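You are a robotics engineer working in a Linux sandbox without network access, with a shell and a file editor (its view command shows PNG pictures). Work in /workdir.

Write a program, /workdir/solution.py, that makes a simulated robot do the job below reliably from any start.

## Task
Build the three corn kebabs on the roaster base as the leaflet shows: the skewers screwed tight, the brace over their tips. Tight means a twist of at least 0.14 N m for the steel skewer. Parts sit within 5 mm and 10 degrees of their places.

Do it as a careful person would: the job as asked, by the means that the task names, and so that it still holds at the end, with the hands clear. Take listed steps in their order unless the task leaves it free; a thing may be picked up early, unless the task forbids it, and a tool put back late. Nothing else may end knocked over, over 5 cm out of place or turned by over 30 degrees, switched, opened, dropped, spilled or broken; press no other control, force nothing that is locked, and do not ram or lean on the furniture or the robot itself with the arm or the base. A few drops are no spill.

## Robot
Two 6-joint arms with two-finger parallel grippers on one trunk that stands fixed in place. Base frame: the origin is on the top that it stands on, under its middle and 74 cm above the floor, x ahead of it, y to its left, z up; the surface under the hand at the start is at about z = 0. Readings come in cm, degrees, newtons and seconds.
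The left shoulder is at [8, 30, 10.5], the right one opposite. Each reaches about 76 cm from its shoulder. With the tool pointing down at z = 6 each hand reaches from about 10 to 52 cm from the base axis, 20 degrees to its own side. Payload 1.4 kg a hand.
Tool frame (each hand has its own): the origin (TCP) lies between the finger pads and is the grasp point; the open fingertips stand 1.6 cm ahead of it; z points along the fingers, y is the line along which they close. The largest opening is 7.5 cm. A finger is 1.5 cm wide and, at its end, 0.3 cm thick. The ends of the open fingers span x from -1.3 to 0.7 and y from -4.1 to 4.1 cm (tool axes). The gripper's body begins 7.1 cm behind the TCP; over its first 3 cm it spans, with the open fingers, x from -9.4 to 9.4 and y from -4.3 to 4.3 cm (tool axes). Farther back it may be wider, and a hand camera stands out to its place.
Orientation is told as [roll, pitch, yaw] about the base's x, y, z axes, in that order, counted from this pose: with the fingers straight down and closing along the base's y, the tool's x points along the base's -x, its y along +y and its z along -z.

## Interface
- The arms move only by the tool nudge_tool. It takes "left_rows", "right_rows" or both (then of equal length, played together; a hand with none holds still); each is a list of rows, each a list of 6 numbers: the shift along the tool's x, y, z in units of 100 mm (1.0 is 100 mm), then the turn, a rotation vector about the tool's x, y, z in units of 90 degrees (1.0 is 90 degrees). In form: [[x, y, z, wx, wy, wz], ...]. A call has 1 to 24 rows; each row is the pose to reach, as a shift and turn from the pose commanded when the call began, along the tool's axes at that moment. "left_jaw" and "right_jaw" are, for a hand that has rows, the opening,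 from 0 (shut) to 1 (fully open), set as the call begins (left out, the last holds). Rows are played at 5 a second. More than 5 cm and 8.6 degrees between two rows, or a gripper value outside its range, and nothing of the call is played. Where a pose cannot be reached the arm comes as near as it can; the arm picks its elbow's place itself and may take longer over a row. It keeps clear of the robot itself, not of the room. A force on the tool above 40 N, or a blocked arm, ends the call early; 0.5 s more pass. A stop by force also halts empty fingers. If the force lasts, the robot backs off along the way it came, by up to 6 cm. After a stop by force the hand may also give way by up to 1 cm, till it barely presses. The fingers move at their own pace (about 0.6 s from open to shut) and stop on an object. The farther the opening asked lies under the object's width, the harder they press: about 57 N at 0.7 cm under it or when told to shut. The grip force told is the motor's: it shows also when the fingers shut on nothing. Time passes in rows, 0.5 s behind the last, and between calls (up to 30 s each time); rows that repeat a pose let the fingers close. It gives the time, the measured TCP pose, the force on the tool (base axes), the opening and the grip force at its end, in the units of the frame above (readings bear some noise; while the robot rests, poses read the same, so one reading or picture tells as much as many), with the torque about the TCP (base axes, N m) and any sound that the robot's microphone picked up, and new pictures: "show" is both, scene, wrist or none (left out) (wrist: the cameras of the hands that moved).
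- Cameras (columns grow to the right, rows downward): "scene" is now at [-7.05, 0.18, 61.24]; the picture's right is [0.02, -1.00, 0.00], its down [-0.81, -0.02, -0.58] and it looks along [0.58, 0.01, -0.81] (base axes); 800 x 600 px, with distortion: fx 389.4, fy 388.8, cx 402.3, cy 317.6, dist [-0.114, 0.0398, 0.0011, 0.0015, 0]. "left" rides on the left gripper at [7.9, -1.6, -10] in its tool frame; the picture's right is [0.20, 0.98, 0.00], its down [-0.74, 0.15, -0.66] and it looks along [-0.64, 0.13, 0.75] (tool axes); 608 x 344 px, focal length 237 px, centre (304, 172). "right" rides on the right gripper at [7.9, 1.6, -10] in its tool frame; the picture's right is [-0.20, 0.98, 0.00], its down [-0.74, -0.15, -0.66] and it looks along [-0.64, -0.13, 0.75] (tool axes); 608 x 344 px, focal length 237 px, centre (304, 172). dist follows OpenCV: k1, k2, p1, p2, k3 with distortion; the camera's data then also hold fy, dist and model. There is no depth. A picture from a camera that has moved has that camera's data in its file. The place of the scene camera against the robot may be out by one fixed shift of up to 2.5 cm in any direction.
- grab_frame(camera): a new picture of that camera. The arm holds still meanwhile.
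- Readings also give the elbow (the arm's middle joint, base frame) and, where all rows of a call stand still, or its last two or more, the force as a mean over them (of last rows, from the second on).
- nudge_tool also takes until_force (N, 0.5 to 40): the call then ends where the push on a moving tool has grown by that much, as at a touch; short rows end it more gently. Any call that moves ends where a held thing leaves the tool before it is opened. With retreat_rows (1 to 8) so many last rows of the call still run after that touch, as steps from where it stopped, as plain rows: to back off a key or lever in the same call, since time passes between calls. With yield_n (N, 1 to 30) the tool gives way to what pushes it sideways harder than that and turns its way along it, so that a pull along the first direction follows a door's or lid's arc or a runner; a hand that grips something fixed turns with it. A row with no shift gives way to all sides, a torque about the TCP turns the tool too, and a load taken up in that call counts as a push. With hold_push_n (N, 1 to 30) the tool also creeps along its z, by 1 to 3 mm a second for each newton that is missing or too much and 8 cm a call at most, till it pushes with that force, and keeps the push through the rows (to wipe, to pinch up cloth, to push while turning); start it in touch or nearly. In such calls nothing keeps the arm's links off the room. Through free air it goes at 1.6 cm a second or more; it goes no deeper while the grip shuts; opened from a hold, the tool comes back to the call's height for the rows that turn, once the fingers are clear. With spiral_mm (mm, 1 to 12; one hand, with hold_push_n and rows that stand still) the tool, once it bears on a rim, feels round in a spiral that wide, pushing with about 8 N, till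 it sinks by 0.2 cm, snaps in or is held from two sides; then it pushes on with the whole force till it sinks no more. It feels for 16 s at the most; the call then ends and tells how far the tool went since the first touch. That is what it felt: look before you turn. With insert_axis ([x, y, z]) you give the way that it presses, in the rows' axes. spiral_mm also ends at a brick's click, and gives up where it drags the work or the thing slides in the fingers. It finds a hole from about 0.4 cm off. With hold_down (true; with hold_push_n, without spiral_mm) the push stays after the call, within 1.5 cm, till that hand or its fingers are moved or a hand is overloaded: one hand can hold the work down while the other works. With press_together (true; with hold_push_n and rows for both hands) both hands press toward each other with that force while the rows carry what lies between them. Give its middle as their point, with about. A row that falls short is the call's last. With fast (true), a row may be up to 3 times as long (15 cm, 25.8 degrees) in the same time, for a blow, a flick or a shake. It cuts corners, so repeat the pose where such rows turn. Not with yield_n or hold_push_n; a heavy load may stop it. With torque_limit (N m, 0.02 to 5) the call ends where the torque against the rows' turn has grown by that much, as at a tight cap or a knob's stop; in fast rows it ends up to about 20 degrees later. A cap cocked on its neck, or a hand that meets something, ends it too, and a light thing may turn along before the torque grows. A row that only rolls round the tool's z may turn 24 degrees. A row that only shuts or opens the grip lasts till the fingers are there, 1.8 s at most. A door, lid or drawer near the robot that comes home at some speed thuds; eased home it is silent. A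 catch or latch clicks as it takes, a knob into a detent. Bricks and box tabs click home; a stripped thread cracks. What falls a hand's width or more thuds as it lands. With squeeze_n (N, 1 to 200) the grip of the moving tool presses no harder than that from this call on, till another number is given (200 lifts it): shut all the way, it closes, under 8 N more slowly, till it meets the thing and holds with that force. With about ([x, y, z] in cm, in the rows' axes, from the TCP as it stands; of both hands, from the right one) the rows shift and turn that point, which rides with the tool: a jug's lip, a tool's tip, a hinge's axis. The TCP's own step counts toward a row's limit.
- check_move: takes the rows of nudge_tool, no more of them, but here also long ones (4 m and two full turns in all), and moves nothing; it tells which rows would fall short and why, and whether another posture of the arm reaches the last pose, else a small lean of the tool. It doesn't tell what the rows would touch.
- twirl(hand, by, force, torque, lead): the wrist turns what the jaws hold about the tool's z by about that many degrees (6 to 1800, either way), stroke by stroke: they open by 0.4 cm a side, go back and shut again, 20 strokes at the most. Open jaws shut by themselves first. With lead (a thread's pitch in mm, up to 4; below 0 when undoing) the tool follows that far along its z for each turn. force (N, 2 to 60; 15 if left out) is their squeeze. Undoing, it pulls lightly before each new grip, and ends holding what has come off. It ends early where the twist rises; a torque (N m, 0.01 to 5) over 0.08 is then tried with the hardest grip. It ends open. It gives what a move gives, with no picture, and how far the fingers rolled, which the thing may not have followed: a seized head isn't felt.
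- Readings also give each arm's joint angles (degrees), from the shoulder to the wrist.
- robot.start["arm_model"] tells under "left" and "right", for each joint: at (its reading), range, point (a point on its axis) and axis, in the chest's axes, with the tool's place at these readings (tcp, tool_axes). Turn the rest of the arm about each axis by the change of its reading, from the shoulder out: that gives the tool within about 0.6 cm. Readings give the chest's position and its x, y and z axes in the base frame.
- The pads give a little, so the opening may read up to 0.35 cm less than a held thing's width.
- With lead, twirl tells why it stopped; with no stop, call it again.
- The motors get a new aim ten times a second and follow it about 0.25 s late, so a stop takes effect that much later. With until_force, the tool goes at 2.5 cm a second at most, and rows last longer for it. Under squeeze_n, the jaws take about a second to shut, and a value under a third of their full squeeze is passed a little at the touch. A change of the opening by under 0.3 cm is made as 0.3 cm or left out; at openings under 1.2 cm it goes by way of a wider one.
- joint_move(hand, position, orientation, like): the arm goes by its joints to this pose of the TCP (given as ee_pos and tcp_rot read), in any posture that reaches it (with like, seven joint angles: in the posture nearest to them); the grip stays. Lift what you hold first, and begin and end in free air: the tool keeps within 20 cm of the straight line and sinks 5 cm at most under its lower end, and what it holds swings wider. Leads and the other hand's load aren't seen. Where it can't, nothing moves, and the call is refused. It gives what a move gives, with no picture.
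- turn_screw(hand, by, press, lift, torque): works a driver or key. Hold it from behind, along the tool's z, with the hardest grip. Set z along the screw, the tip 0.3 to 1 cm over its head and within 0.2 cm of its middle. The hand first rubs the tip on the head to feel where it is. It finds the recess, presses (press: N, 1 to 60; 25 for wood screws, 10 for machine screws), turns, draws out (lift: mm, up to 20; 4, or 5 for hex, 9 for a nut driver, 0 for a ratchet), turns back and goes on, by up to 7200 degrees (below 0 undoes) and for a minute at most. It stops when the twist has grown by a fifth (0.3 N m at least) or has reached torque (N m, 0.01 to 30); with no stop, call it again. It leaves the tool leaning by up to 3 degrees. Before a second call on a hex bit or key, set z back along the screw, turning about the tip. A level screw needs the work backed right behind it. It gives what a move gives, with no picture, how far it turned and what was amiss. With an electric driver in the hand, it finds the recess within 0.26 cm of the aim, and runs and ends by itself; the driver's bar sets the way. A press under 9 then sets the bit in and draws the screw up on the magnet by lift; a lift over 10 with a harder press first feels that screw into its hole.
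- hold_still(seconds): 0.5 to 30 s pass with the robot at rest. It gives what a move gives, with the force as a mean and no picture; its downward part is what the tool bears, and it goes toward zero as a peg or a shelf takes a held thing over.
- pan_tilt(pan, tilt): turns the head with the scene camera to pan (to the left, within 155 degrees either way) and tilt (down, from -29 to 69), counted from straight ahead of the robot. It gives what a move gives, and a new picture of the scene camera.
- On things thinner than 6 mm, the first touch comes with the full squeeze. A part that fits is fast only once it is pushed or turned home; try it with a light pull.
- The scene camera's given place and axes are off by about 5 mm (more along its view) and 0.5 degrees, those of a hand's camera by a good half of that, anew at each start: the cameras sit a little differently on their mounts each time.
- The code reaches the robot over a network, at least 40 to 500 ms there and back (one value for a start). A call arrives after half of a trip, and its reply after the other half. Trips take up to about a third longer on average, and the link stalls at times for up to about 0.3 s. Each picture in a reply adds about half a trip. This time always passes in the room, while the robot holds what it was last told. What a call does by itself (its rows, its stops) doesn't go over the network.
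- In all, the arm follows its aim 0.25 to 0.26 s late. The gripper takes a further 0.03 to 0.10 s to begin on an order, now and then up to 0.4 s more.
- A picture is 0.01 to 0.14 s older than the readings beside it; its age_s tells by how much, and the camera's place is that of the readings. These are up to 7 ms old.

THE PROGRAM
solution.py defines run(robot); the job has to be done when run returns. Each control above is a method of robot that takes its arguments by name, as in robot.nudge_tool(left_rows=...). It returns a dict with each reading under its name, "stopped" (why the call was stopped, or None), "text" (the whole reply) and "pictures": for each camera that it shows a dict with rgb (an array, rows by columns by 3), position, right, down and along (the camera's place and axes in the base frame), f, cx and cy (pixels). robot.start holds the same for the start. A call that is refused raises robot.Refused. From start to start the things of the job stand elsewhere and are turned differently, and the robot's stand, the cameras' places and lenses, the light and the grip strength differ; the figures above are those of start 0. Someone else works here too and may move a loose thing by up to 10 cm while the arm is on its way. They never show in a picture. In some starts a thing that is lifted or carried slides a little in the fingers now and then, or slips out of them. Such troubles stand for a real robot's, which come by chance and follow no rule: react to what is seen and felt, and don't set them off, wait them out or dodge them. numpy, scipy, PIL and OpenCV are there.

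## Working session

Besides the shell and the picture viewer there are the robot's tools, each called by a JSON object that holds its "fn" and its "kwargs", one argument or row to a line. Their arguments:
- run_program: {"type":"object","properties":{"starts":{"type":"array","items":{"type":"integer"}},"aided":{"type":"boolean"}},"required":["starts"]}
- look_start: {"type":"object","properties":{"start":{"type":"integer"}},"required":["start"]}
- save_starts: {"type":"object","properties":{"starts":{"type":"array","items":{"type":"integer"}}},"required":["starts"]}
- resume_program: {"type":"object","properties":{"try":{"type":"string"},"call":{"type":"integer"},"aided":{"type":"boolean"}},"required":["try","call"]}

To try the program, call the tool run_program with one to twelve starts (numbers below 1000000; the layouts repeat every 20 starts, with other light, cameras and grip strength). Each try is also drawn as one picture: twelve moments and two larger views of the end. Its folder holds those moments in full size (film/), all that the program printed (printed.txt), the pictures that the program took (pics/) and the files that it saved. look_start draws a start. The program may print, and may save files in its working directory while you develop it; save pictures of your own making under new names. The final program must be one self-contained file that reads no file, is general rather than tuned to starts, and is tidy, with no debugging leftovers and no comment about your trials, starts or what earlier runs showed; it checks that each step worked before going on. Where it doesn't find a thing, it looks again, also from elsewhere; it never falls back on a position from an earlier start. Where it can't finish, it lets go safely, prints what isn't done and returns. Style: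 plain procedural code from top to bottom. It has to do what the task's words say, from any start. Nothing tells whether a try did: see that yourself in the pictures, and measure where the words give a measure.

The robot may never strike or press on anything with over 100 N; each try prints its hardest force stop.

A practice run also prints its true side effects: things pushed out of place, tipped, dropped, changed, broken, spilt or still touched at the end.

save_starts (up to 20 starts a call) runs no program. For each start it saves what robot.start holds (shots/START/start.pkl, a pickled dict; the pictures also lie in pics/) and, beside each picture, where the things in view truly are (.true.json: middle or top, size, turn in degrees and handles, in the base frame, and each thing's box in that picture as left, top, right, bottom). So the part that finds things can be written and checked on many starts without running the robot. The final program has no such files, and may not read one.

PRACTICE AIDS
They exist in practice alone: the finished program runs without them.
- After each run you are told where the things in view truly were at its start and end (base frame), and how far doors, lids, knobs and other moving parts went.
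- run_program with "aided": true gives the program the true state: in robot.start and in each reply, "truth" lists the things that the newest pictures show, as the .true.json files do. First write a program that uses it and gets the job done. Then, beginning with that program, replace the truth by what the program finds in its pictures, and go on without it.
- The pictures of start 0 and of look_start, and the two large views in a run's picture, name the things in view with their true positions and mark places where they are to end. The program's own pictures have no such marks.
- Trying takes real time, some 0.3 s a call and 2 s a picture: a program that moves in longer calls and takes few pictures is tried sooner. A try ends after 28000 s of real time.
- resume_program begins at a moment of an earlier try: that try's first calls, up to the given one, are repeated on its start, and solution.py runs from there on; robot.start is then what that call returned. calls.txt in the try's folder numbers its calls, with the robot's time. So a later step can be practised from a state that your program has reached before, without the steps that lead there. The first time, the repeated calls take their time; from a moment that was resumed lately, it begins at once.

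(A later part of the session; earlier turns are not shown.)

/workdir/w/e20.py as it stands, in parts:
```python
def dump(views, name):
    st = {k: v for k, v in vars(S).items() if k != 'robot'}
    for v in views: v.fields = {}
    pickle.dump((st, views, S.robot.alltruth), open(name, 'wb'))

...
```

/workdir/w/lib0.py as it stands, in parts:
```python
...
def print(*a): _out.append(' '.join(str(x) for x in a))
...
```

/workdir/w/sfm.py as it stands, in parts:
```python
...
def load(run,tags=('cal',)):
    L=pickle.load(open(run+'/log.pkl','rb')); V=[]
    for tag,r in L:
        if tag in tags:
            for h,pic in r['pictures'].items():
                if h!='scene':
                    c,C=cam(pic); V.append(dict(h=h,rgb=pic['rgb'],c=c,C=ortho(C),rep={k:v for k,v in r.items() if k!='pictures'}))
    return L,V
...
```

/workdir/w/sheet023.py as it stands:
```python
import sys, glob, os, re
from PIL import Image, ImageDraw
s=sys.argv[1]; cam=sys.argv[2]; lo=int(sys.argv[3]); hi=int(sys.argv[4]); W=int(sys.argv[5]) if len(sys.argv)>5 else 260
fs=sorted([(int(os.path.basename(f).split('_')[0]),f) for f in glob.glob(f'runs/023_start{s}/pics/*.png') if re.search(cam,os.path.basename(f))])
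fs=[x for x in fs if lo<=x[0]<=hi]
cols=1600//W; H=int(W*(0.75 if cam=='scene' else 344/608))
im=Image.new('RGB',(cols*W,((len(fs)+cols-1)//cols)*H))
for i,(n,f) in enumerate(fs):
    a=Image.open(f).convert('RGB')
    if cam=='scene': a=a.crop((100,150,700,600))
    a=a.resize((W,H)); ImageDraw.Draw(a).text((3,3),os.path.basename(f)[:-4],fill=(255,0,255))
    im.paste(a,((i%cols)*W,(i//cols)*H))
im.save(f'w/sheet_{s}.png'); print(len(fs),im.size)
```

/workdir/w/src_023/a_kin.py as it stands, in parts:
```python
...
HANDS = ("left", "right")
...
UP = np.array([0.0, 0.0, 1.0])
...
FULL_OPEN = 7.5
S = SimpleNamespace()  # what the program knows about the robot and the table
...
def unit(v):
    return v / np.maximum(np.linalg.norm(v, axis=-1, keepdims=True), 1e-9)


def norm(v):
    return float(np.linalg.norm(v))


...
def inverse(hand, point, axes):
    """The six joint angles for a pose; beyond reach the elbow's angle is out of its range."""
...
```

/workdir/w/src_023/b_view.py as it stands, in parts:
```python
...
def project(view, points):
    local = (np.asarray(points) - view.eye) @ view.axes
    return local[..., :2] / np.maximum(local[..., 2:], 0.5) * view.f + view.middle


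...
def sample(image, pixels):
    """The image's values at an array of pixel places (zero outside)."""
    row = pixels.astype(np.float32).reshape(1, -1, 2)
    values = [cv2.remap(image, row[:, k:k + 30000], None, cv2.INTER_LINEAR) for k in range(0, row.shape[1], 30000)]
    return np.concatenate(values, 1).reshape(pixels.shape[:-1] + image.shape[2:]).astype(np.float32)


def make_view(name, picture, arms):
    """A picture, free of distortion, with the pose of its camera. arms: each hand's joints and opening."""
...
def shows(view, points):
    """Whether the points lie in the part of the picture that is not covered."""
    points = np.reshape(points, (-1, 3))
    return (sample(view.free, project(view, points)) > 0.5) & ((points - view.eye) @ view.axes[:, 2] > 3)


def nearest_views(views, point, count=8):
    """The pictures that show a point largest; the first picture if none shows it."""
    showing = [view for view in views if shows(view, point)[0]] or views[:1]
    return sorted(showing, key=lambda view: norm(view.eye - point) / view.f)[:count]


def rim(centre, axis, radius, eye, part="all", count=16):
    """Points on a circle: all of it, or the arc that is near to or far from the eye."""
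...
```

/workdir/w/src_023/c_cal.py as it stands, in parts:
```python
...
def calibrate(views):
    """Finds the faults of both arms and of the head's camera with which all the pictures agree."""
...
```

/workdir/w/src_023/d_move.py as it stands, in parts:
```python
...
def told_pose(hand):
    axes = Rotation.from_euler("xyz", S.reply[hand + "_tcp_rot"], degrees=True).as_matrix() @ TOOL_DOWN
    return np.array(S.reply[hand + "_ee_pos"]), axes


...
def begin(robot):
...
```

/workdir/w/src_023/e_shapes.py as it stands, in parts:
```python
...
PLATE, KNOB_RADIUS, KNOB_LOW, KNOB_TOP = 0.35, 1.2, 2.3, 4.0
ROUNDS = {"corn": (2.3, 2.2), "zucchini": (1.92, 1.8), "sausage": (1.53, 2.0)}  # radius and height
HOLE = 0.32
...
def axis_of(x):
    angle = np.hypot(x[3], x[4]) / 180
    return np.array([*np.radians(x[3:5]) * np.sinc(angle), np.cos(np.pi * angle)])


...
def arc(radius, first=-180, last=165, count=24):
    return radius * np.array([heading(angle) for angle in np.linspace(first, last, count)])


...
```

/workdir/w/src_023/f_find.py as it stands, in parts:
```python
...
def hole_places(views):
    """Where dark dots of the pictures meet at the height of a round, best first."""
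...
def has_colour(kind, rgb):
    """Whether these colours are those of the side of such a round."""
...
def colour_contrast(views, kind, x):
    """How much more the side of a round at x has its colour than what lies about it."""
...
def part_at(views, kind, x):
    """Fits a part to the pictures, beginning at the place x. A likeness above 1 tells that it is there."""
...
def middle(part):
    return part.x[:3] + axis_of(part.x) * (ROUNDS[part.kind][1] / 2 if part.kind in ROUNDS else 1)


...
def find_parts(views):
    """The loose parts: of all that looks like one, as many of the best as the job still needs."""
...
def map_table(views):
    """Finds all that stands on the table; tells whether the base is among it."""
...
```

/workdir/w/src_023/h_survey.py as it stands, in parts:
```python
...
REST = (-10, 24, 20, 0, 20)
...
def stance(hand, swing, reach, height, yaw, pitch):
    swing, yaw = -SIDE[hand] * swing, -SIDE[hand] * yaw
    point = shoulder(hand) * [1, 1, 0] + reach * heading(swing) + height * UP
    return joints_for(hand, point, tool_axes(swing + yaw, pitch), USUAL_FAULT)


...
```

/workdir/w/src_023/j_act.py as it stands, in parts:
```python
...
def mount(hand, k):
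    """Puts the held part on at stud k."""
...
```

```bash
cd /workdir && cat runs/023_start59/pics/1048_left.json; echo; cat runs/023_start59/pics/008_scene.json; echo; ls runs/023_start59/pics | grep png | sort -n | head -40 | tr '\n' ' '; sed -n '/^def told_pose/,/^def rows_for/p' solution.py; sed -n '/^def calibrate/,/^def told_pose/p' solution.py; sed -n '/^def map_table/,/^def balls(/p' solution.py; sed -n '/^def find_mount/,/^def feature_tracks/p' solution.py; sed -n '/^def inverse/,/^def joint_error/p' solution.py; cat w/build.py; cat w/t50.py
```

```text
{"position": [16.52, 32.61, 23.35], "right": [-0.3977, 0.9166, 0.0412], "down": [0.8139, 0.3317, 0.477], "along": [0.4236, 0.2233, -0.878], "f": 237.3, "cx": 304.0, "cy": 172.0, "age_s": 0.109}
{"position": [-6.83, 2.06, 61.76], "right": [0.2201, -0.9755, 0.0], "down": [-0.7584, -0.1711, -0.629], "along": [0.6135, 0.1384, -0.7774], "f": 473.8, "cx": 402.3, "cy": 317.6, "fy": 473.1, "dist": [-0.114, 0.0398, 0.0011, 0.0015, 0], "model": "radial", "age_s": 0.119}
000_left.png 000_right.png 000_scene.png 008_scene.png 010_left.png 012_left.png 013_scene.png 015_left.png 018_left.png 020_left.png 022_left.png 025_left.png 027_left.png 030_left.png 032_left.png 034_left.png 037_left.png 039_left.png 040_scene.png 042_left.png 045_left.png 047_right.png 049_right.png 050_scene.png 052_right.png 055_right.png 057_right.png 059_right.png 062_right.png 064_right.png 067_right.png 069_right.png 071_right.png 074_right.png 076_right.png 077_scene.png 079_right.png 082_right.png 086_right.png 093_right.png def told_pose(hand):
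    axes = Rotation.from_euler("xyz", S.reply[hand + "_tcp_rot"], degrees=True).as_matrix() @ TOOL_DOWN
    return np.array(S.reply[hand + "_ee_pos"]), axes


def joints(hand):
    return inverse(hand, *told_pose(hand))


def pose(hand):
    return true_pose(hand, joints(hand))


def opening(hand):
    return S.reply[hand + "_width"]


def rows_for(hand, path):
def calibrate(views):
    """Finds the faults of both arms and of the head's camera with which all the pictures agree."""
    for hand in HANDS:
        S.fault[hand][16:22] = find_mount(hand, [view for view in views if view.name == hand])
    for view in views:
        place_view(view)
    rows, spots = feature_tracks(views)
    if len(spots) < 40:
        return False
    which, spot, count = rows[:, 0].astype(int), rows[:, 1].astype(int), len(rows)
    prior = np.concatenate([S.fault["left"], S.fault["right"], S.fault["scene"], np.zeros(6 * len(views))])
    spread = np.concatenate([ARM_SPREAD, ARM_SPREAD, HEAD_SPREAD, np.tile(JOINT_SLACK, len(views))])
    arm = np.arange(len(ARM_SPREAD))
    faults = {"left": arm, "right": len(arm) + arm, "scene": 2 * len(arm) + np.arange(6)}
    slacks = np.arange(len(prior) - 6 * len(views), len(prior)).reshape(-1, 6)
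    x = prior.copy()
    for scale in (20, 10, 6, 4, 3, 2, 1.5, 1, 1, 0.7, 0.5, 0.5, 0.5):
        poses, chain = [], np.zeros((7 * len(views), len(x)))
        for i, view in enumerate(views):
            poses.append(camera_pose(view, x[faults[view.name]], x[slacks[i]]))
            for k in np.r_[faults[view.name], slacks[i]]:
                y = x.copy()
                y[k] += 0.01 * spread[k]
                eye, axes, f = camera_pose(view, y[faults[view.name]], y[slacks[i]])
                change = np.r_[eye - poses[i][0], np.radians(turn_of(axes @ poses[i][1].T)), f - poses[i][2]]
                chain[7 * i:7 * i + 7, k] = 100 * change
        eyes, axes, f = (np.array(part)[which] for part in zip(*poses))
        reach = spots[spot] - eyes
        local = np.einsum("nij,ni->nj", axes, reach)
        flat = local[:, :2] / local[:, 2:]
        miss = flat * f[:, None] + np.array([view.middle for view in views])[which] - rows[:, 2:]
        weight = 2 / np.sqrt(1 + (miss ** 2).sum(1) / scale ** 2) * (np.linalg.norm(miss, axis=1) < 5 * scale)
        by_spot = np.concatenate([np.tile(np.eye(2), (count, 1, 1)), -flat[..., None]], 2) @ axes.transpose(0, 2, 1)
        by_spot *= (f / local[:, 2])[:, None, None]
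        by_view = np.concatenate([-by_spot, np.cross(by_spot, reach[:, None]), flat[..., None]], 2)
        by_view, by_spot = (sparse.bsr_matrix((block * weight[:, None, None], index, np.arange(count + 1)),
                                              shape=(2 * count, block.shape[2] * size)).tocsr()
                            for block, index, size in ((by_view, which, len(views)), (by_spot, spot, len(spots))))
        drifts, by_fault = [drift(hand, x[faults[hand]]) for hand in HANDS], np.zeros((2, 6, len(x)))
        for i, hand in enumerate(HANDS):
            trials = x[faults[hand]] + 0.01 * np.diag(ARM_SPREAD)
            by_fault[i][:, faults[hand]] = 100 * np.transpose([drift(hand, trial) - drifts[i] for trial in trials])
        whole = sparse.bmat([[by_view @ sparse.csr_matrix(chain), by_spot],
                             [sparse.csr_matrix(np.vstack(by_fault)), None]])
        hold = np.r_[np.ones(len(x)), np.full(spots.size, 0.01)]
        pull = np.r_[(x - prior) / spread, np.zeros(spots.size)]
        step = -spsolve((whole.T @ whole + sparse.diags(hold)).tocsc(),
                        whole.T @ np.r_[(miss * weight[:, None]).ravel(), np.ravel(drifts)] + pull)
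        x += step[:len(x)] * spread
        spots += step[len(x):].reshape(-1, 3)
    for name in faults:
        S.fault[name] = x[faults[name]]
    for view, slack in zip(views, slacks):
        place_view(view, x[slack])
    S.spots = spots[np.bincount(spot, np.linalg.norm(miss, axis=1) < 0.7, len(spots)) >= 3]
    return np.median(np.linalg.norm(miss, axis=1)) < 0.8



# ---------------------------------------------------------------- moving

JOINT_LAG = np.array([0.15, 0.33, 0.42, 0.33, 0.3, 0.3])  # how far friction keeps a joint behind its command


class Trouble(Exception):
    """A step did not work."""


def told_pose(hand):
def map_table(views):
    """Finds all that stands on the table; tells whether the base is among it."""
    S.base = find_base(views)
    if S.base is None:
        return False
    S.boards = [find_board(views, side) for side in (1, -1)]
    S.fixed = find_leaflet([view for view in views if view.name == "scene"])
    map_parts(views)
    pins = balls([part.x[:3] for part in S.loose if part.kind == "skewer"], 0.7)
    S.fixed = np.vstack([S.fixed, pins])
    return True


# ---------------------------------------------------------------- keeping clear of things

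def balls(points, radius):
def find_mount(hand, views):
    """How the camera sits on the hand, from the edges of the open fingers."""
    eye, axes = camera_on_tool(hand, np.zeros(6))
    image = np.median([view.image for view in views], axis=0).astype(np.uint8)
    still = SimpleNamespace(image=image, free=np.ones(image.shape[:2], np.uint8), fields={},
                            eye=eye, axes=axes, f=views[0].told[2], middle=views[0].middle)
    lines = [np.linspace(a, b, 14) for a, b in GRIPPER_EDGES * mirror(hand)]

    def shape(x, view):
        return [(edge - eye - x[:3]) @ turn(x[3:]) + eye for edge in lines]

    x, _ = search([still], shape, np.zeros(6), lattice((0.9, 0.06), (0.9, 0.06), (0.9, 0.06), 0, 0, 0), 1.5)
    return fit([still], shape, x, [0.3] * 6)[0]


def feature_tracks(views):
def inverse(hand, point, axes):
    """The six joint angles for a pose; beyond reach the elbow's angle is out of its range."""
    wrist = point - axes @ [4.4, 0, 16.63] - shoulder(hand)
    swing = bearing(wrist)
    z = about(2, -swing) @ axes[:, 2]
    pitch, side = np.arctan2(-z[0], -z[2]), np.degrees(np.arcsin(np.clip(z[1], -1, 1)))
    roll = (about(2, swing) @ about(1, np.degrees(pitch)) @ about(0, side) @ TOOL_DOWN).T @ axes
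    out, high = norm(wrist[:2]) - 2 + 7.4 * np.sin(pitch), wrist[2] + 7.4 * np.cos(pitch)
    upper, fore, crook = 26.4, np.hypot(24.5, 6), np.arctan2(6, 24.5)
    cosine = (out ** 2 + high ** 2 - upper ** 2 - fore ** 2) / (2 * upper * fore)
    bend = np.arccos(np.clip(cosine, -1, 1))
    lift = np.arctan2(out, high) - np.arctan2(fore * np.sin(bend), upper + fore * np.cos(bend))
    lift, elbow, pitch = np.degrees([lift, bend + crook, pitch])
    return np.array([swing, lift, elbow if cosine < 0.97 else -90.0, pitch + 180 - lift - elbow,
                     side, -bearing(roll[:, 0])])


def joint_error(hand, q, fault):
# build.py final | build.py EXP.py|main [RUN CALL]
import sys,glob,re
a=sys.argv[1:]
parts=[open(f).read() for f in sorted(glob.glob('/workdir/src/[a-y]_*.py'))]
parts.append(open('/workdir/src/z_run.py' if a[0] in('final','main') else a[0]).read())
s='\n'.join(parts)
if a[0]=='final':
    s=''.join(l for l in s.splitlines(True) if '#dev' not in l)
else:
    rp=(glob.glob('/workdir/runs/%s*'%a[1])[0]+'/log.pkl',int(a[2])) if len(a)>1 else ()
    s+='\nREPLAY=%r\n'%(rp,)+open('/workdir/w/devlog.py').read()
compile(s,'solution.py','exec')
open('/workdir/solution.py','w').write(s)
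import pickle,sys,re,numpy as np
def stream(p):
    with open(p,'rb') as f:
        while True:
            try: yield pickle.load(f)
            except Exception: return
for d in sys.argv[1:]:
    try: txt=open(d+'/out.txt').read()
    except Exception: continue
    drops=[m[1] for m in re.finditer(r'DROP (\w+)',txt)]
    seen={};out=[];last=None;held=[];slips=[]
    for n,(name,kw,r) in enumerate(stream(d+'/log.pkl')):
        if 'time' in r: last=r
        if 'left the tool' in (r.get('stopped') or ''): slips.append(n)
        for t in r.get('truth') or []:
            c=np.array(t['centre']);L=seen.setdefault(t['name'],[])
            if not any(np.linalg.norm(c-p)<1.5 for p in L):
                far=min(np.linalg.norm(c[:2]-last[h+'_ee_pos'][:2]) for h in('left','right'))
                if n>68 and far>8 and (c[2]<3.3 or 7.5<c[2]<8.1 and 'steel' in t['name']) and not any(k in t['name'] and ('brace' in t['name'])==(k=='brace') for k in drops): out.append('%s %s n%d t%.0f far %.0f'%(t['name'],c,n,last['time'],far))
                L.append(c)
    big=[l.split()[1]+' '+re.search(r'n (\d+) slip (\[[^\]]*\])',l)[0] for l in txt.split('\n') if l.startswith('    held') and (lambda v:abs(v[2])>.6 or abs(v[4])>9)(np.array(re.search(r'slip \[([^\]]*)\]',l)[1].split(),float))]
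    if out or slips or big: print(d[5:],out[:3],'slipout',slips,big[:1],len(big))
```

{"fn": "save_starts", "kwargs": {
  "starts": [55,56,57,58,59,60,61,62,64,65,66,67]
}}

```text
shots/55: start.pkl, pics/000_scene.true.json, pics/000_right.true.json, pics/000_left.true.json
shots/56: start.pkl, pics/000_scene.true.json, pics/000_right.true.json, pics/000_left.true.json
shots/57: start.pkl, pics/000_scene.true.json, pics/000_right.true.json, pics/000_left.true.json
shots/58: start.pkl, pics/000_scene.true.json, pics/000_right.true.json, pics/000_left.true.json
shots/59: start.pkl, pics/000_scene.true.json, pics/000_right.true.json, pics/000_left.true.json
shots/60: start.pkl, pics/000_scene.true.json, pics/000_right.true.json, pics/000_left.true.json
shots/61: start.pkl, pics/000_scene.true.json, pics/000_right.true.json, pics/000_left.true.json
shots/62: start.pkl, pics/000_scene.true.json, pics/000_right.true.json, pics/000_left.true.json
shots/64: start.pkl, pics/000_scene.true.json, pics/000_right.true.json, pics/000_left.true.json
shots/65: start.pkl, pics/000_scene.true.json, pics/000_right.true.json, pics/000_left.true.json
shots/66: start.pkl, pics/000_scene.true.json, pics/000_right.true.json, pics/000_left.true.json
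shots/67: start.pkl, pics/000_scene.true.json, pics/000_right.true.json, pics/000_left.true.json
```

```bash
cd /workdir && cat w/ovs.py | head -40; ls w/cal | tr '\n' ' ' | head -c 1500; grep -n "^REST\|^FULL_OPEN" solution.py
```

```text
import sys,cv2,numpy as np
# ovs.py RUN cols scale x0,y0,x1,y1 names...
d='/workdir/runs/'+sys.argv[1]+'/ov/';cols=int(sys.argv[2]);s=float(sys.argv[3]);c=eval(sys.argv[4]);ims=[]
for n in sys.argv[5:]:
    import glob
    f=sorted(glob.glob(d+n+'*'))[0];im=cv2.imread(f)
    if 'scene' not in f: im=im[c[1]:c[3],c[0]:c[2]]
    im=cv2.resize(im,(int((c[2]-c[0])*s),int((c[3]-c[1])*s)));cv2.putText(im,n,(3,15),0,.5,(0,0,255),1);ims.append(im)
while len(ims)%cols: ims.append(ims[0]*0)
cv2.imwrite('/workdir/w/o.png',np.vstack([np.hstack(ims[i:i+cols]) for i in range(0,len(ims),cols)]))
0.pkl 1.pkl 10.pkl 11.pkl 12.pkl 13.pkl 14.pkl 15.pkl 16.pkl 17.pkl 18.pkl 19.pkl 2.pkl 4.pkl 5.pkl 6.pkl 7.pkl 8.pkl 9.pkl D12_88.pkl D1_92.pkl D7_189.pkl D7_309.pkl D8_316.pkl H015_start0.pkl H015_start1.pkl H015_start2.pkl H015_start5.pkl H016_start0.pkl H016_start2.pkl H016_start5.pkl H017_start0.pkl H017_start1.pkl H017_start12.pkl H017_start18.pkl H017_start2.pkl H017_start5.pkl H017_start7.pkl L_019_start25_1.pkl L_019_start25_2.pkl L_019_start25_3.pkl M0.pkl M1.pkl M10.pkl M11.pkl M12.pkl M13.pkl M14.pkl M15.pkl M16.pkl M17.pkl M18.pkl M19.pkl M2.pkl M4.pkl M5.pkl M6.pkl M7.pkl M8.pkl M9.pkl P0.pkl P1.pkl P10.pkl P11.pkl P12.pkl P13.pkl P14.pkl P15.pkl P16.pkl P17.pkl P18.pkl P19.pkl P2.pkl P4.pkl P5.pkl P6.pkl P7.pkl P8.pkl P9.pkl T0.pkl T1.pkl T10.pkl T11.pkl T12.pkl T13.pkl T14.pkl T15.pkl T16.pkl T17.pkl T18.pkl T19.pkl T2.pkl T4.pkl T5.pkl T6.pkl T7.pkl T8.pkl T9.pkl an0.pkl an1.pkl an10.pkl an11.pkl an12.pkl an13.pkl an14.pkl an15.pkl an16.pkl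 an2.pkl an4.pkl an5.pkl an6.pkl an7.pkl an8.pkl an9.pkl calls.pkl lag.npy lying.pkl tr0.pkl tr1.pkl tr10.pkl tr11.pkl tr12.pkl tr13.pkl tr14.pkl tr15.pkl tr16.pkl tr2.pkl tr4.pkl tr5.pkl tr6.pkl tr7.pkl tr8.pkl tr9.pkl 24:FULL_OPEN = 7.5
1310:REST = (-10, 24, 20, 0, 20)
```

```bash
cd /workdir
cat > w/off.py <<'E'
# offline: views from the pictures of a run of the final build
import glob,json,os,pickle,sys,numpy as np
from PIL import Image
src='\n'.join(open(f).read() for f in sorted(glob.glob(os.environ.get('SRC','/workdir/src')+'/[a-z]_*.py')))
exec(''.join(l for l in src.splitlines(True) if '#dev' not in l))
def open_run(run,K):
    st=pickle.load(open(f'/workdir/shots/{K}/start.pkl','rb'))
    begin(SimpleNamespace(start=st)); S.mount={}
    for h in HANDS:
        p=st['pictures'][h]; c=np.array([p['right'],p['down'],p['along']]).T; t,a=told_pose(h)
        S.mount[h]=(a.T@(np.array(p['position'])-t),a.T@c)
    S.files=sorted((int(os.path.basename(f).split('_')[0]),os.path.basename(f)[:-4].split('_')[1],f) for f in glob.glob(f'/workdir/runs/{run}_start{K}/pics/*.png'))
    tr=[]
    for f in glob.glob(f'/workdir/shots/{K}/pics/*.true.json'):
        j=json.load(open(f)); j=j if isinstance(j,list) else j.get('things',j)
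        for t in j:
            if not any(t['name']==u['name'] and norm(np.array(t['centre'])-u['centre'])<.5 for u in tr): tr.append(t)
    S.truth=tr
def views_of(lo,hi,rest_scene=False):
    arms={h:(stance(h,*REST),FULL_OPEN) for h in HANDS}; out=[]
    for n,name,f in S.files:
        if not lo<=n<=hi: continue
        p=json.load(open(f[:-4]+'.json')); p['rgb']=np.array(Image.open(f).convert('RGB'))
        if name!='scene':
            c=np.array([p['right'],p['down'],p['along']]).T; u,_,v=np.linalg.svd(c@S.mount[name][1].T); a=u@v
            arms={**arms,name:(inverse(name,np.array(p['position'])-a@S.mount[name][0],a),FULL_OPEN)}
        out.append(make_view(name,p,arms)); out[-1].n=n
    return out
def first_survey():
    fs=[n for n,_,_ in S.files if n>0][:35]
    return views_of(fs[0],fs[-1])
def resurveys():
    fs=S.files[38:]; out=[]
    for i,(n,name,f) in enumerate(fs):
        if name=='scene':
            run=[]
            for m,nm,_ in fs[i+1:]:
                if nm=='scene' or (run and nm=='left' and run[-1][1]=='right'): break
                run.append((m,nm))
            L=sum(nm=='left' for _,nm in run)
            if L>=10 and len(run)-L>=10: out.append((n,run[min(len(run),L+14)-1][0]))
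    return out
E
cat > w/t51.py <<'E'
exec(open('/workdir/w/off.py').read())
np.set_printoptions(precision=1,suppress=True,linewidth=200)
for K in sys.argv[1:]:
    open_run('023',K); V=first_survey(); ok=calibrate(V) and map_table(V)
    print('start',K,ok,'resurveys',resurveys(),'found',len(S.loose))
    for t in S.truth:
        kind=next((k for k in ROUNDS if k in t['name']),None)
        if kind:
            c=np.array(t['centre']); p=min((p for p in S.loose if p.kind==kind),key=lambda p:norm(middle(p)-c))
            near=nearest_views(V,c,6); x=np.r_[c-ROUNDS[kind][1]/2*UP,0,0,0] if norm(middle(p)-c)>1 else p.x
            q=part_at(near,kind,x); col=colour_contrast(near,kind,q.x)
            if norm(middle(p)-c)>1 or q.likeness<1.25: print('   ',kind,c,'miss %.1f share %.2f colour %.2f'%(norm(middle(p)-c),q.merit-col/3,col))
    pickle.dump((S.fault,S.base,S.boards,S.fixed,S.loose,S.spots,S.clutter),open(f'/workdir/w/cal/F{K}.pkl','wb'))
E
python3 w/t51.py 59
```

```text
start 59 True resurveys [(1040, 1120), (1123, 1185), (1188, 1249), (1252, 1322)] found 15
    corn [17.4 45.1  1.9] miss 8.0 share 0.65 colour 0.12
```

```bash
cd /workdir && (python3 w/t51.py 55 56 57 58 60 > w/a1.txt 2>&1 & python3 w/t51.py 61 62 64 65 66 67 > w/a2.txt 2>&1; wait); cat w/a1.txt w/a2.txt
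```

```text
start 55 True resurveys [] found 16
start 56 True resurveys [] found 16
    corn [17.8 46.7  1.1] miss 0.0 share 0.69 colour 0.98
start 57 True resurveys [] found 16
start 58 True resurveys [] found 16
start 60 True resurveys [(1058, 1117)] found 15
    corn [33.3 38.7  2. ] miss 9.8 share 0.51 colour 0.28
    sausage [ 38.4 -13.2   1.7] miss 0.1 share 0.68 colour 0.93
start 61 True resurveys [] found 16
start 62 True resurveys [] found 16
start 64 True resurveys [] found 16
start 65 True resurveys [(754, 815)] found 16
start 66 True resurveys [] found 16
start 67 True resurveys [] found 16
```

```bash
cd /workdir && cat > w/t52.py <<'E'
exec(open('/workdir/w/off.py').read())
np.set_printoptions(precision=2,suppress=True,linewidth=200)
rows=[]
for K,c in (('59',[17.4,45.1,1.9]),('60',[33.3,38.7,2.0])):
    open_run('023',K); S.fault,S.base,S.boards,S.fixed,S.loose,S.spots,S.clutter=pickle.load(open(f'/workdir/w/cal/F{K}.pkl','rb'))
    print([ (t['centre'],t.get('size'),t.get('turn')) for t in S.truth if norm(np.array(t['centre'])-c)<1])
    V=first_survey(); calibrate(V); c=np.array(c)
    for W in [V]+[views_of(*r) for r in resurveys()][:2]:
        near=nearest_views(W,c,6); row=[]
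        H=hole_places(W); d=[norm(h-c) for h in H]; print(K,'hole',H[int(np.argmin(d))],np.argmin(d),len(H))
        best=None
        for lean in np.vstack([np.zeros(3),arc(25,0,324,10)]):
            x=np.r_[c,lean]; x[:3]-=axis_of(x)*1.1
            q=part_at(near,'corn',x); col=colour_contrast(near,'corn',q.x)
            if best is None or q.merit-col/3>best[0]: best=(q.merit-col/3,col,q.x)
        print('  best',best); x=best[2]; axis=axis_of(x); centre=x[:3]+axis*1.1
        for v in near:
            px=project(v,c[None])[0]; r=int(4.5*v.f/norm(v.eye-c)); im=cv2.getRectSubPix(v.image,(2*r,2*r),tuple(map(float,px))); im=cv2.resize(im,(240,240),interpolation=cv2.INTER_CUBIC)
            cu=rim(centre,axis,2.3,v.eye,'near')[3:-3]; ar=rim(centre,unit(v.eye-centre),3.6,v.eye)
            for cur in (cu,ar):
                P=project(v,cur); rgb=sample(v.image,P)
                for p,ok,sh in zip(P,has_colour('corn',rgb),shows(v,cur)):
                    if sh: cv2.circle(im,tuple(int(a) for a in (p-px)*120/r+120),2,(0,160,0) if ok else (255,0,0),-1)
            print('    ',v.name,v.n,'side',np.median(sample(v.image,project(v,cu)),0),'around',np.median(sample(v.image,project(v,ar)),0))
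            row.append(im)
        while len(row)<6: row.append(row[0]*0)
        rows.append(np.hstack(row))
Image.fromarray(np.vstack(rows)).save('/workdir/w/o.png')
E
python3 w/t52.py
```

```text
[([17.4, 45.1, 1.9], [4.6, 4.6, 2.2], None)]
59 hole [16.98 45.05  2.9 ] 18 28
  best (np.float64(0.8971558178172392), np.float64(0.09507246376811593), array([ 17.9 ,  45.  ,   0.98, -25.64,   1.99,   0.  ]))
     left 10 side [255.  255.  246.5] around [130.5  92.5  56.5]
     left 18 side [254.5 255.  254.5] around [229.  169.  103.5]
     left 15 side [254.5 254.  248. ] around [245.5 178.  107.5]
     left 39 side [254.  254.  242.5] around [219.5 170.5  86. ]
     right 64 side [255.  253.  134.5] around [150.5 117.5 106. ]
59 hole [16.93 45.05  3.  ] 7 14
  best (np.float64(0.7814207650273224), np.float64(0.17224880382775118), array([ 17.89,  44.99,   1.01, -25.61,   2.41,   0.  ]))
     left 1048 side [254.5 255.  253.5] around [220.5 161.   96. ]
     left 1042 side [254.5 255.  253.5] around [145. 103.  63.]
     left 1071 side [255. 254. 243.] around [179.  127.5  78. ]
     right 1120 side [245.5 217.   85.5] around [0. 0. 0.]
59 hole [16.9  45.15  2.7 ] 8 12
  best (np.float64(0.8471337579617835), np.float64(0.09854423292273234), array([ 17.84,  45.06,   0.94, -25.23,   0.21,   0.  ]))
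     left 1125 side [254. 254. 247.] around [128.5  92.5  56. ]
     left 1131 side [255.  254.5 252. ] around [212.5 157.   92. ]
     left 1129 side [255.  255.  253.5] around [252.  198.  120.5]
     right 1173 side [234.5 199.5  78. ] around [129.  103.   69.5]
[([33.3, 38.7, 2.0], [4.6, 4.6, 2.2], None)]
60 hole [33.32 39.22  2.8 ] 3 26
  best (np.float64(0.8694387446938222), np.float64(0.18032786885245902), array([33.23, 38.2 ,  0.86,  1.5 , 27.02,  0.  ]))
     left 15 side [241.5 244.  216.5] around [139.  100.5  62. ]
     left 10 side [217.5 219.  193.5] around [158.  116.   70.5]
     left 18 side [207.  208.5 189.5] around [163.5 119.   72.5]
     left 20 side [218. 221. 207.] around [173.5 126.5  76.5]
     left 46 side [227.5 226.5 171. ] around [156.  112.   65.5]
     left 25 side [239.  224.  121.5] around [107.   75.   46.5]
60 hole [33.32 39.18  2.7 ] 2 10
  best (np.float64(0.8805014229450289), np.float64(0.24561403508771928), array([33.21, 38.11,  0.94,  1.97, 29.02,  0.  ]))
     left 1064 side [233.5 236.  204.5] around [186.5 136.   83. ]
     left 1066 side [228. 230. 209.] around [178.5 131.   80. ]
     left 1068 side [211.  212.5 193.5] around [169.  123.   73.5]
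     left 1072 side [215.  205.  125.5] around [144.  104.   63.5]
     left 1084 side [220.5 221.5 195. ] around [171.  128.5  81.5]
     scene 1058 side [250.5 247.5 183.5] around [173.5 124.   73. ]
```

View /workdir/w/o.png

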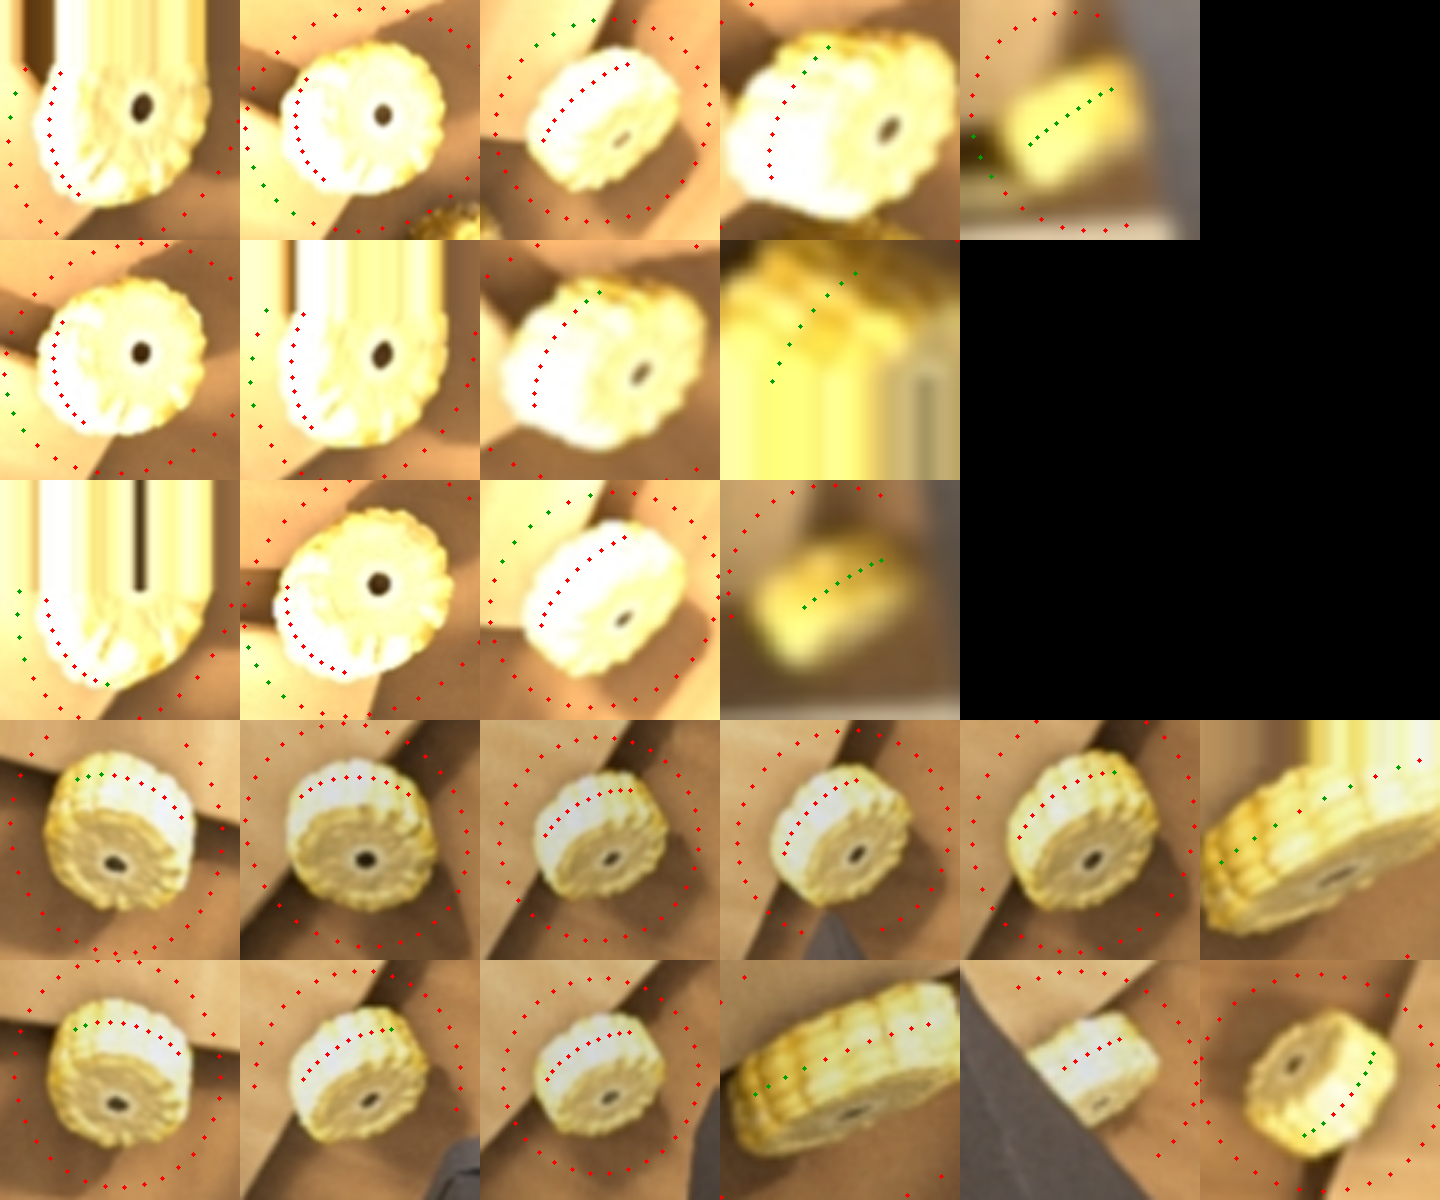

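```bash
cd /workdir && python3 w/sheet023.py 65 'left|right|scene' 690 760 320; sed -n '680,712p' runs/023_start65/calls.txt | tr '\n' ';'; cp w/sheet_65.png w/o0.png
```

```text
18 (1600, 724)
680 1350.5 s nudge_tool;681 1352.2 s nudge_tool;682 1352.7 s grab_frame;683 1355.1 s nudge_tool;684 1355.8 s check_move;685 1358.8 s nudge_tool;686 1360.0 s joint_move;687 1360.6 s check_move;688 1361.1 s check_move;689 1361.6 s check_move;690 1362.1 s check_move;691 1362.5 s check_move;692 1363.0 s check_move;693 1363.6 s check_move;694 1364.1 s check_move;695 1364.7 s check_move;696 1365.3 s check_move;697 1365.8 s check_move;698 1369.7 s nudge_tool;699 1371.3 s nudge_tool;700 1371.7 s grab_frame;701 1373.8 s nudge_tool;702 1375.7 s nudge_tool;703 1376.2 s check_move;704 1376.7 s check_move;705 1380.7 s nudge_tool;706 1381.9 s joint_move;707 1382.4 s grab_frame;708 1385.3 s nudge_tool;709 1385.9 s grab_frame;710 1389.0 s nudge_tool;711 1389.7 s grab_frame;712 1393.9 s nudge_tool;
```

View /workdir/w/o0.png

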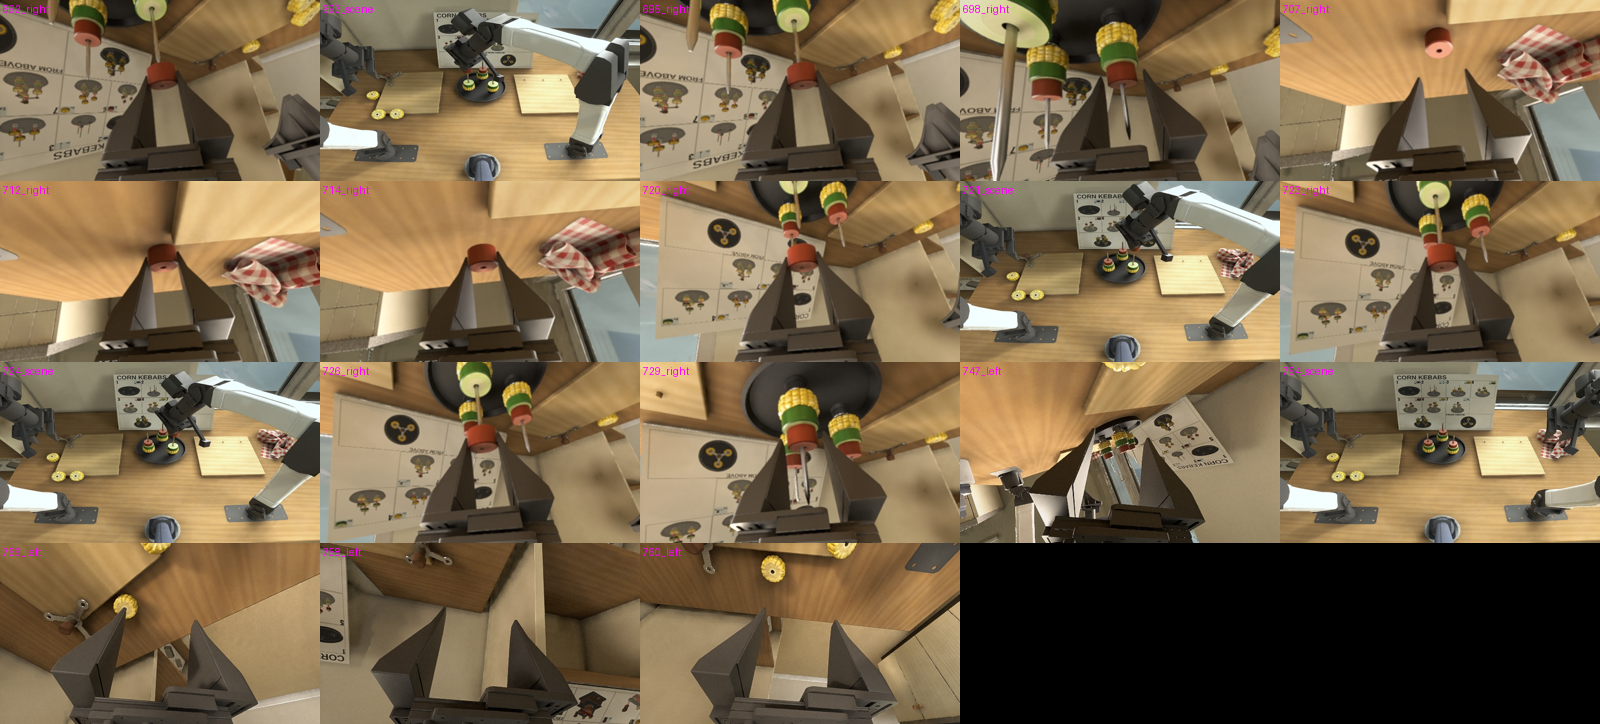

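```bash
cd /workdir && cat > w/t53.py <<'E'
exec(open('/workdir/w/off.py').read())
np.set_printoptions(precision=1,suppress=True,linewidth=200)
K='65'
open_run('023',K); S.fault,S.base,S.boards,S.fixed,S.loose,S.spots,S.clutter=pickle.load(open(f'/workdir/w/cal/F{K}.pkl','rb'))
print('first',[p.x for p in S.loose if p.kind=='corn'])
S.stacks=[['skewer','corn','zucchini','sausage']]*3; S.loose=[]
print('again',[p.x for p in find_parts(views_of(*resurveys()[0])) if p.kind=='corn'])
sc=[(n,f) for n,name,f in S.files if name=='scene' and n<=754]
sc=sc[:1]+sc[5::5]+sc[-1:]
ims=[]
for n,f in sc[:12]:
    im=np.array(Image.open(f).convert('RGB'))[200:440,40:400].copy(); cv2.putText(im,str(n),(3,15),0,.5,(255,0,255),1); ims.append(im)
while len(ims)%4: ims.append(ims[0]*0)
Image.fromarray(np.vstack([np.hstack(ims[i:i+4]) for i in range(0,len(ims),4)])).save('/workdir/w/o.png')
E
python3 w/t53.py; grep -n "has_colour\|coloured(\|colour_contrast" src/*.py; cat w/sub.py
```

```text
first [array([34.9, 42.5, -0. ,  0. ,  0. ,  0. ]), array([ 23.8,  36.3,   1.1, -30.8,   0.3,   0. ]), array([42.9, 21.9,  1.1,  0. ,  0. ,  0. ]), array([ 24. ,  29.5,   1.2, -30.9,   0.1,   0. ]), array([35.1, 27.4,  1.2,  0. ,  0. ,  0. ]), array([19.4, 19.6, -0. ,  0. ,  0. ,  0. ])]
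again [array([34.9, 42.5, -0.1,  0. ,  0. ,  0. ]), array([ 23.9,  29.5,   1.2, -30.3,   0.8,   0. ]), array([ 23.8,  36.3,   1.1, -30.5,  -0.1,   0. ])]
src/f_find.py:57:def has_colour(kind, rgb):
src/f_find.py:71:        tinted = cv2.blur(has_colour(kind, view.image + np.float32(0)).astype(np.float32), (7, 7))
src/f_find.py:77:def coloured(kind, views, curves):
src/f_find.py:79:    hits = np.concatenate([has_colour(kind, sample(view.image, project(view, curve)))[shows(view, curve)]
src/f_find.py:84:def colour_contrast(views, kind, x):
src/f_find.py:88:    side = coloured(kind, views, [rim(centre, axis, radius, view.eye, "near")[3:-3] for view in views])
src/f_find.py:89:    around = coloured(kind, views, [rim(centre, unit(view.eye - centre), radius + 1.3, view.eye) for view in views])
src/f_find.py:99:    colour = colour_contrast(views, kind, x)
def sub(f,a,b):
    s=open('/workdir/src/'+f).read();assert s.count(a)==1,(f,a,s.count(a));open('/workdir/src/'+f,'w').write(s.replace(a,b))
```

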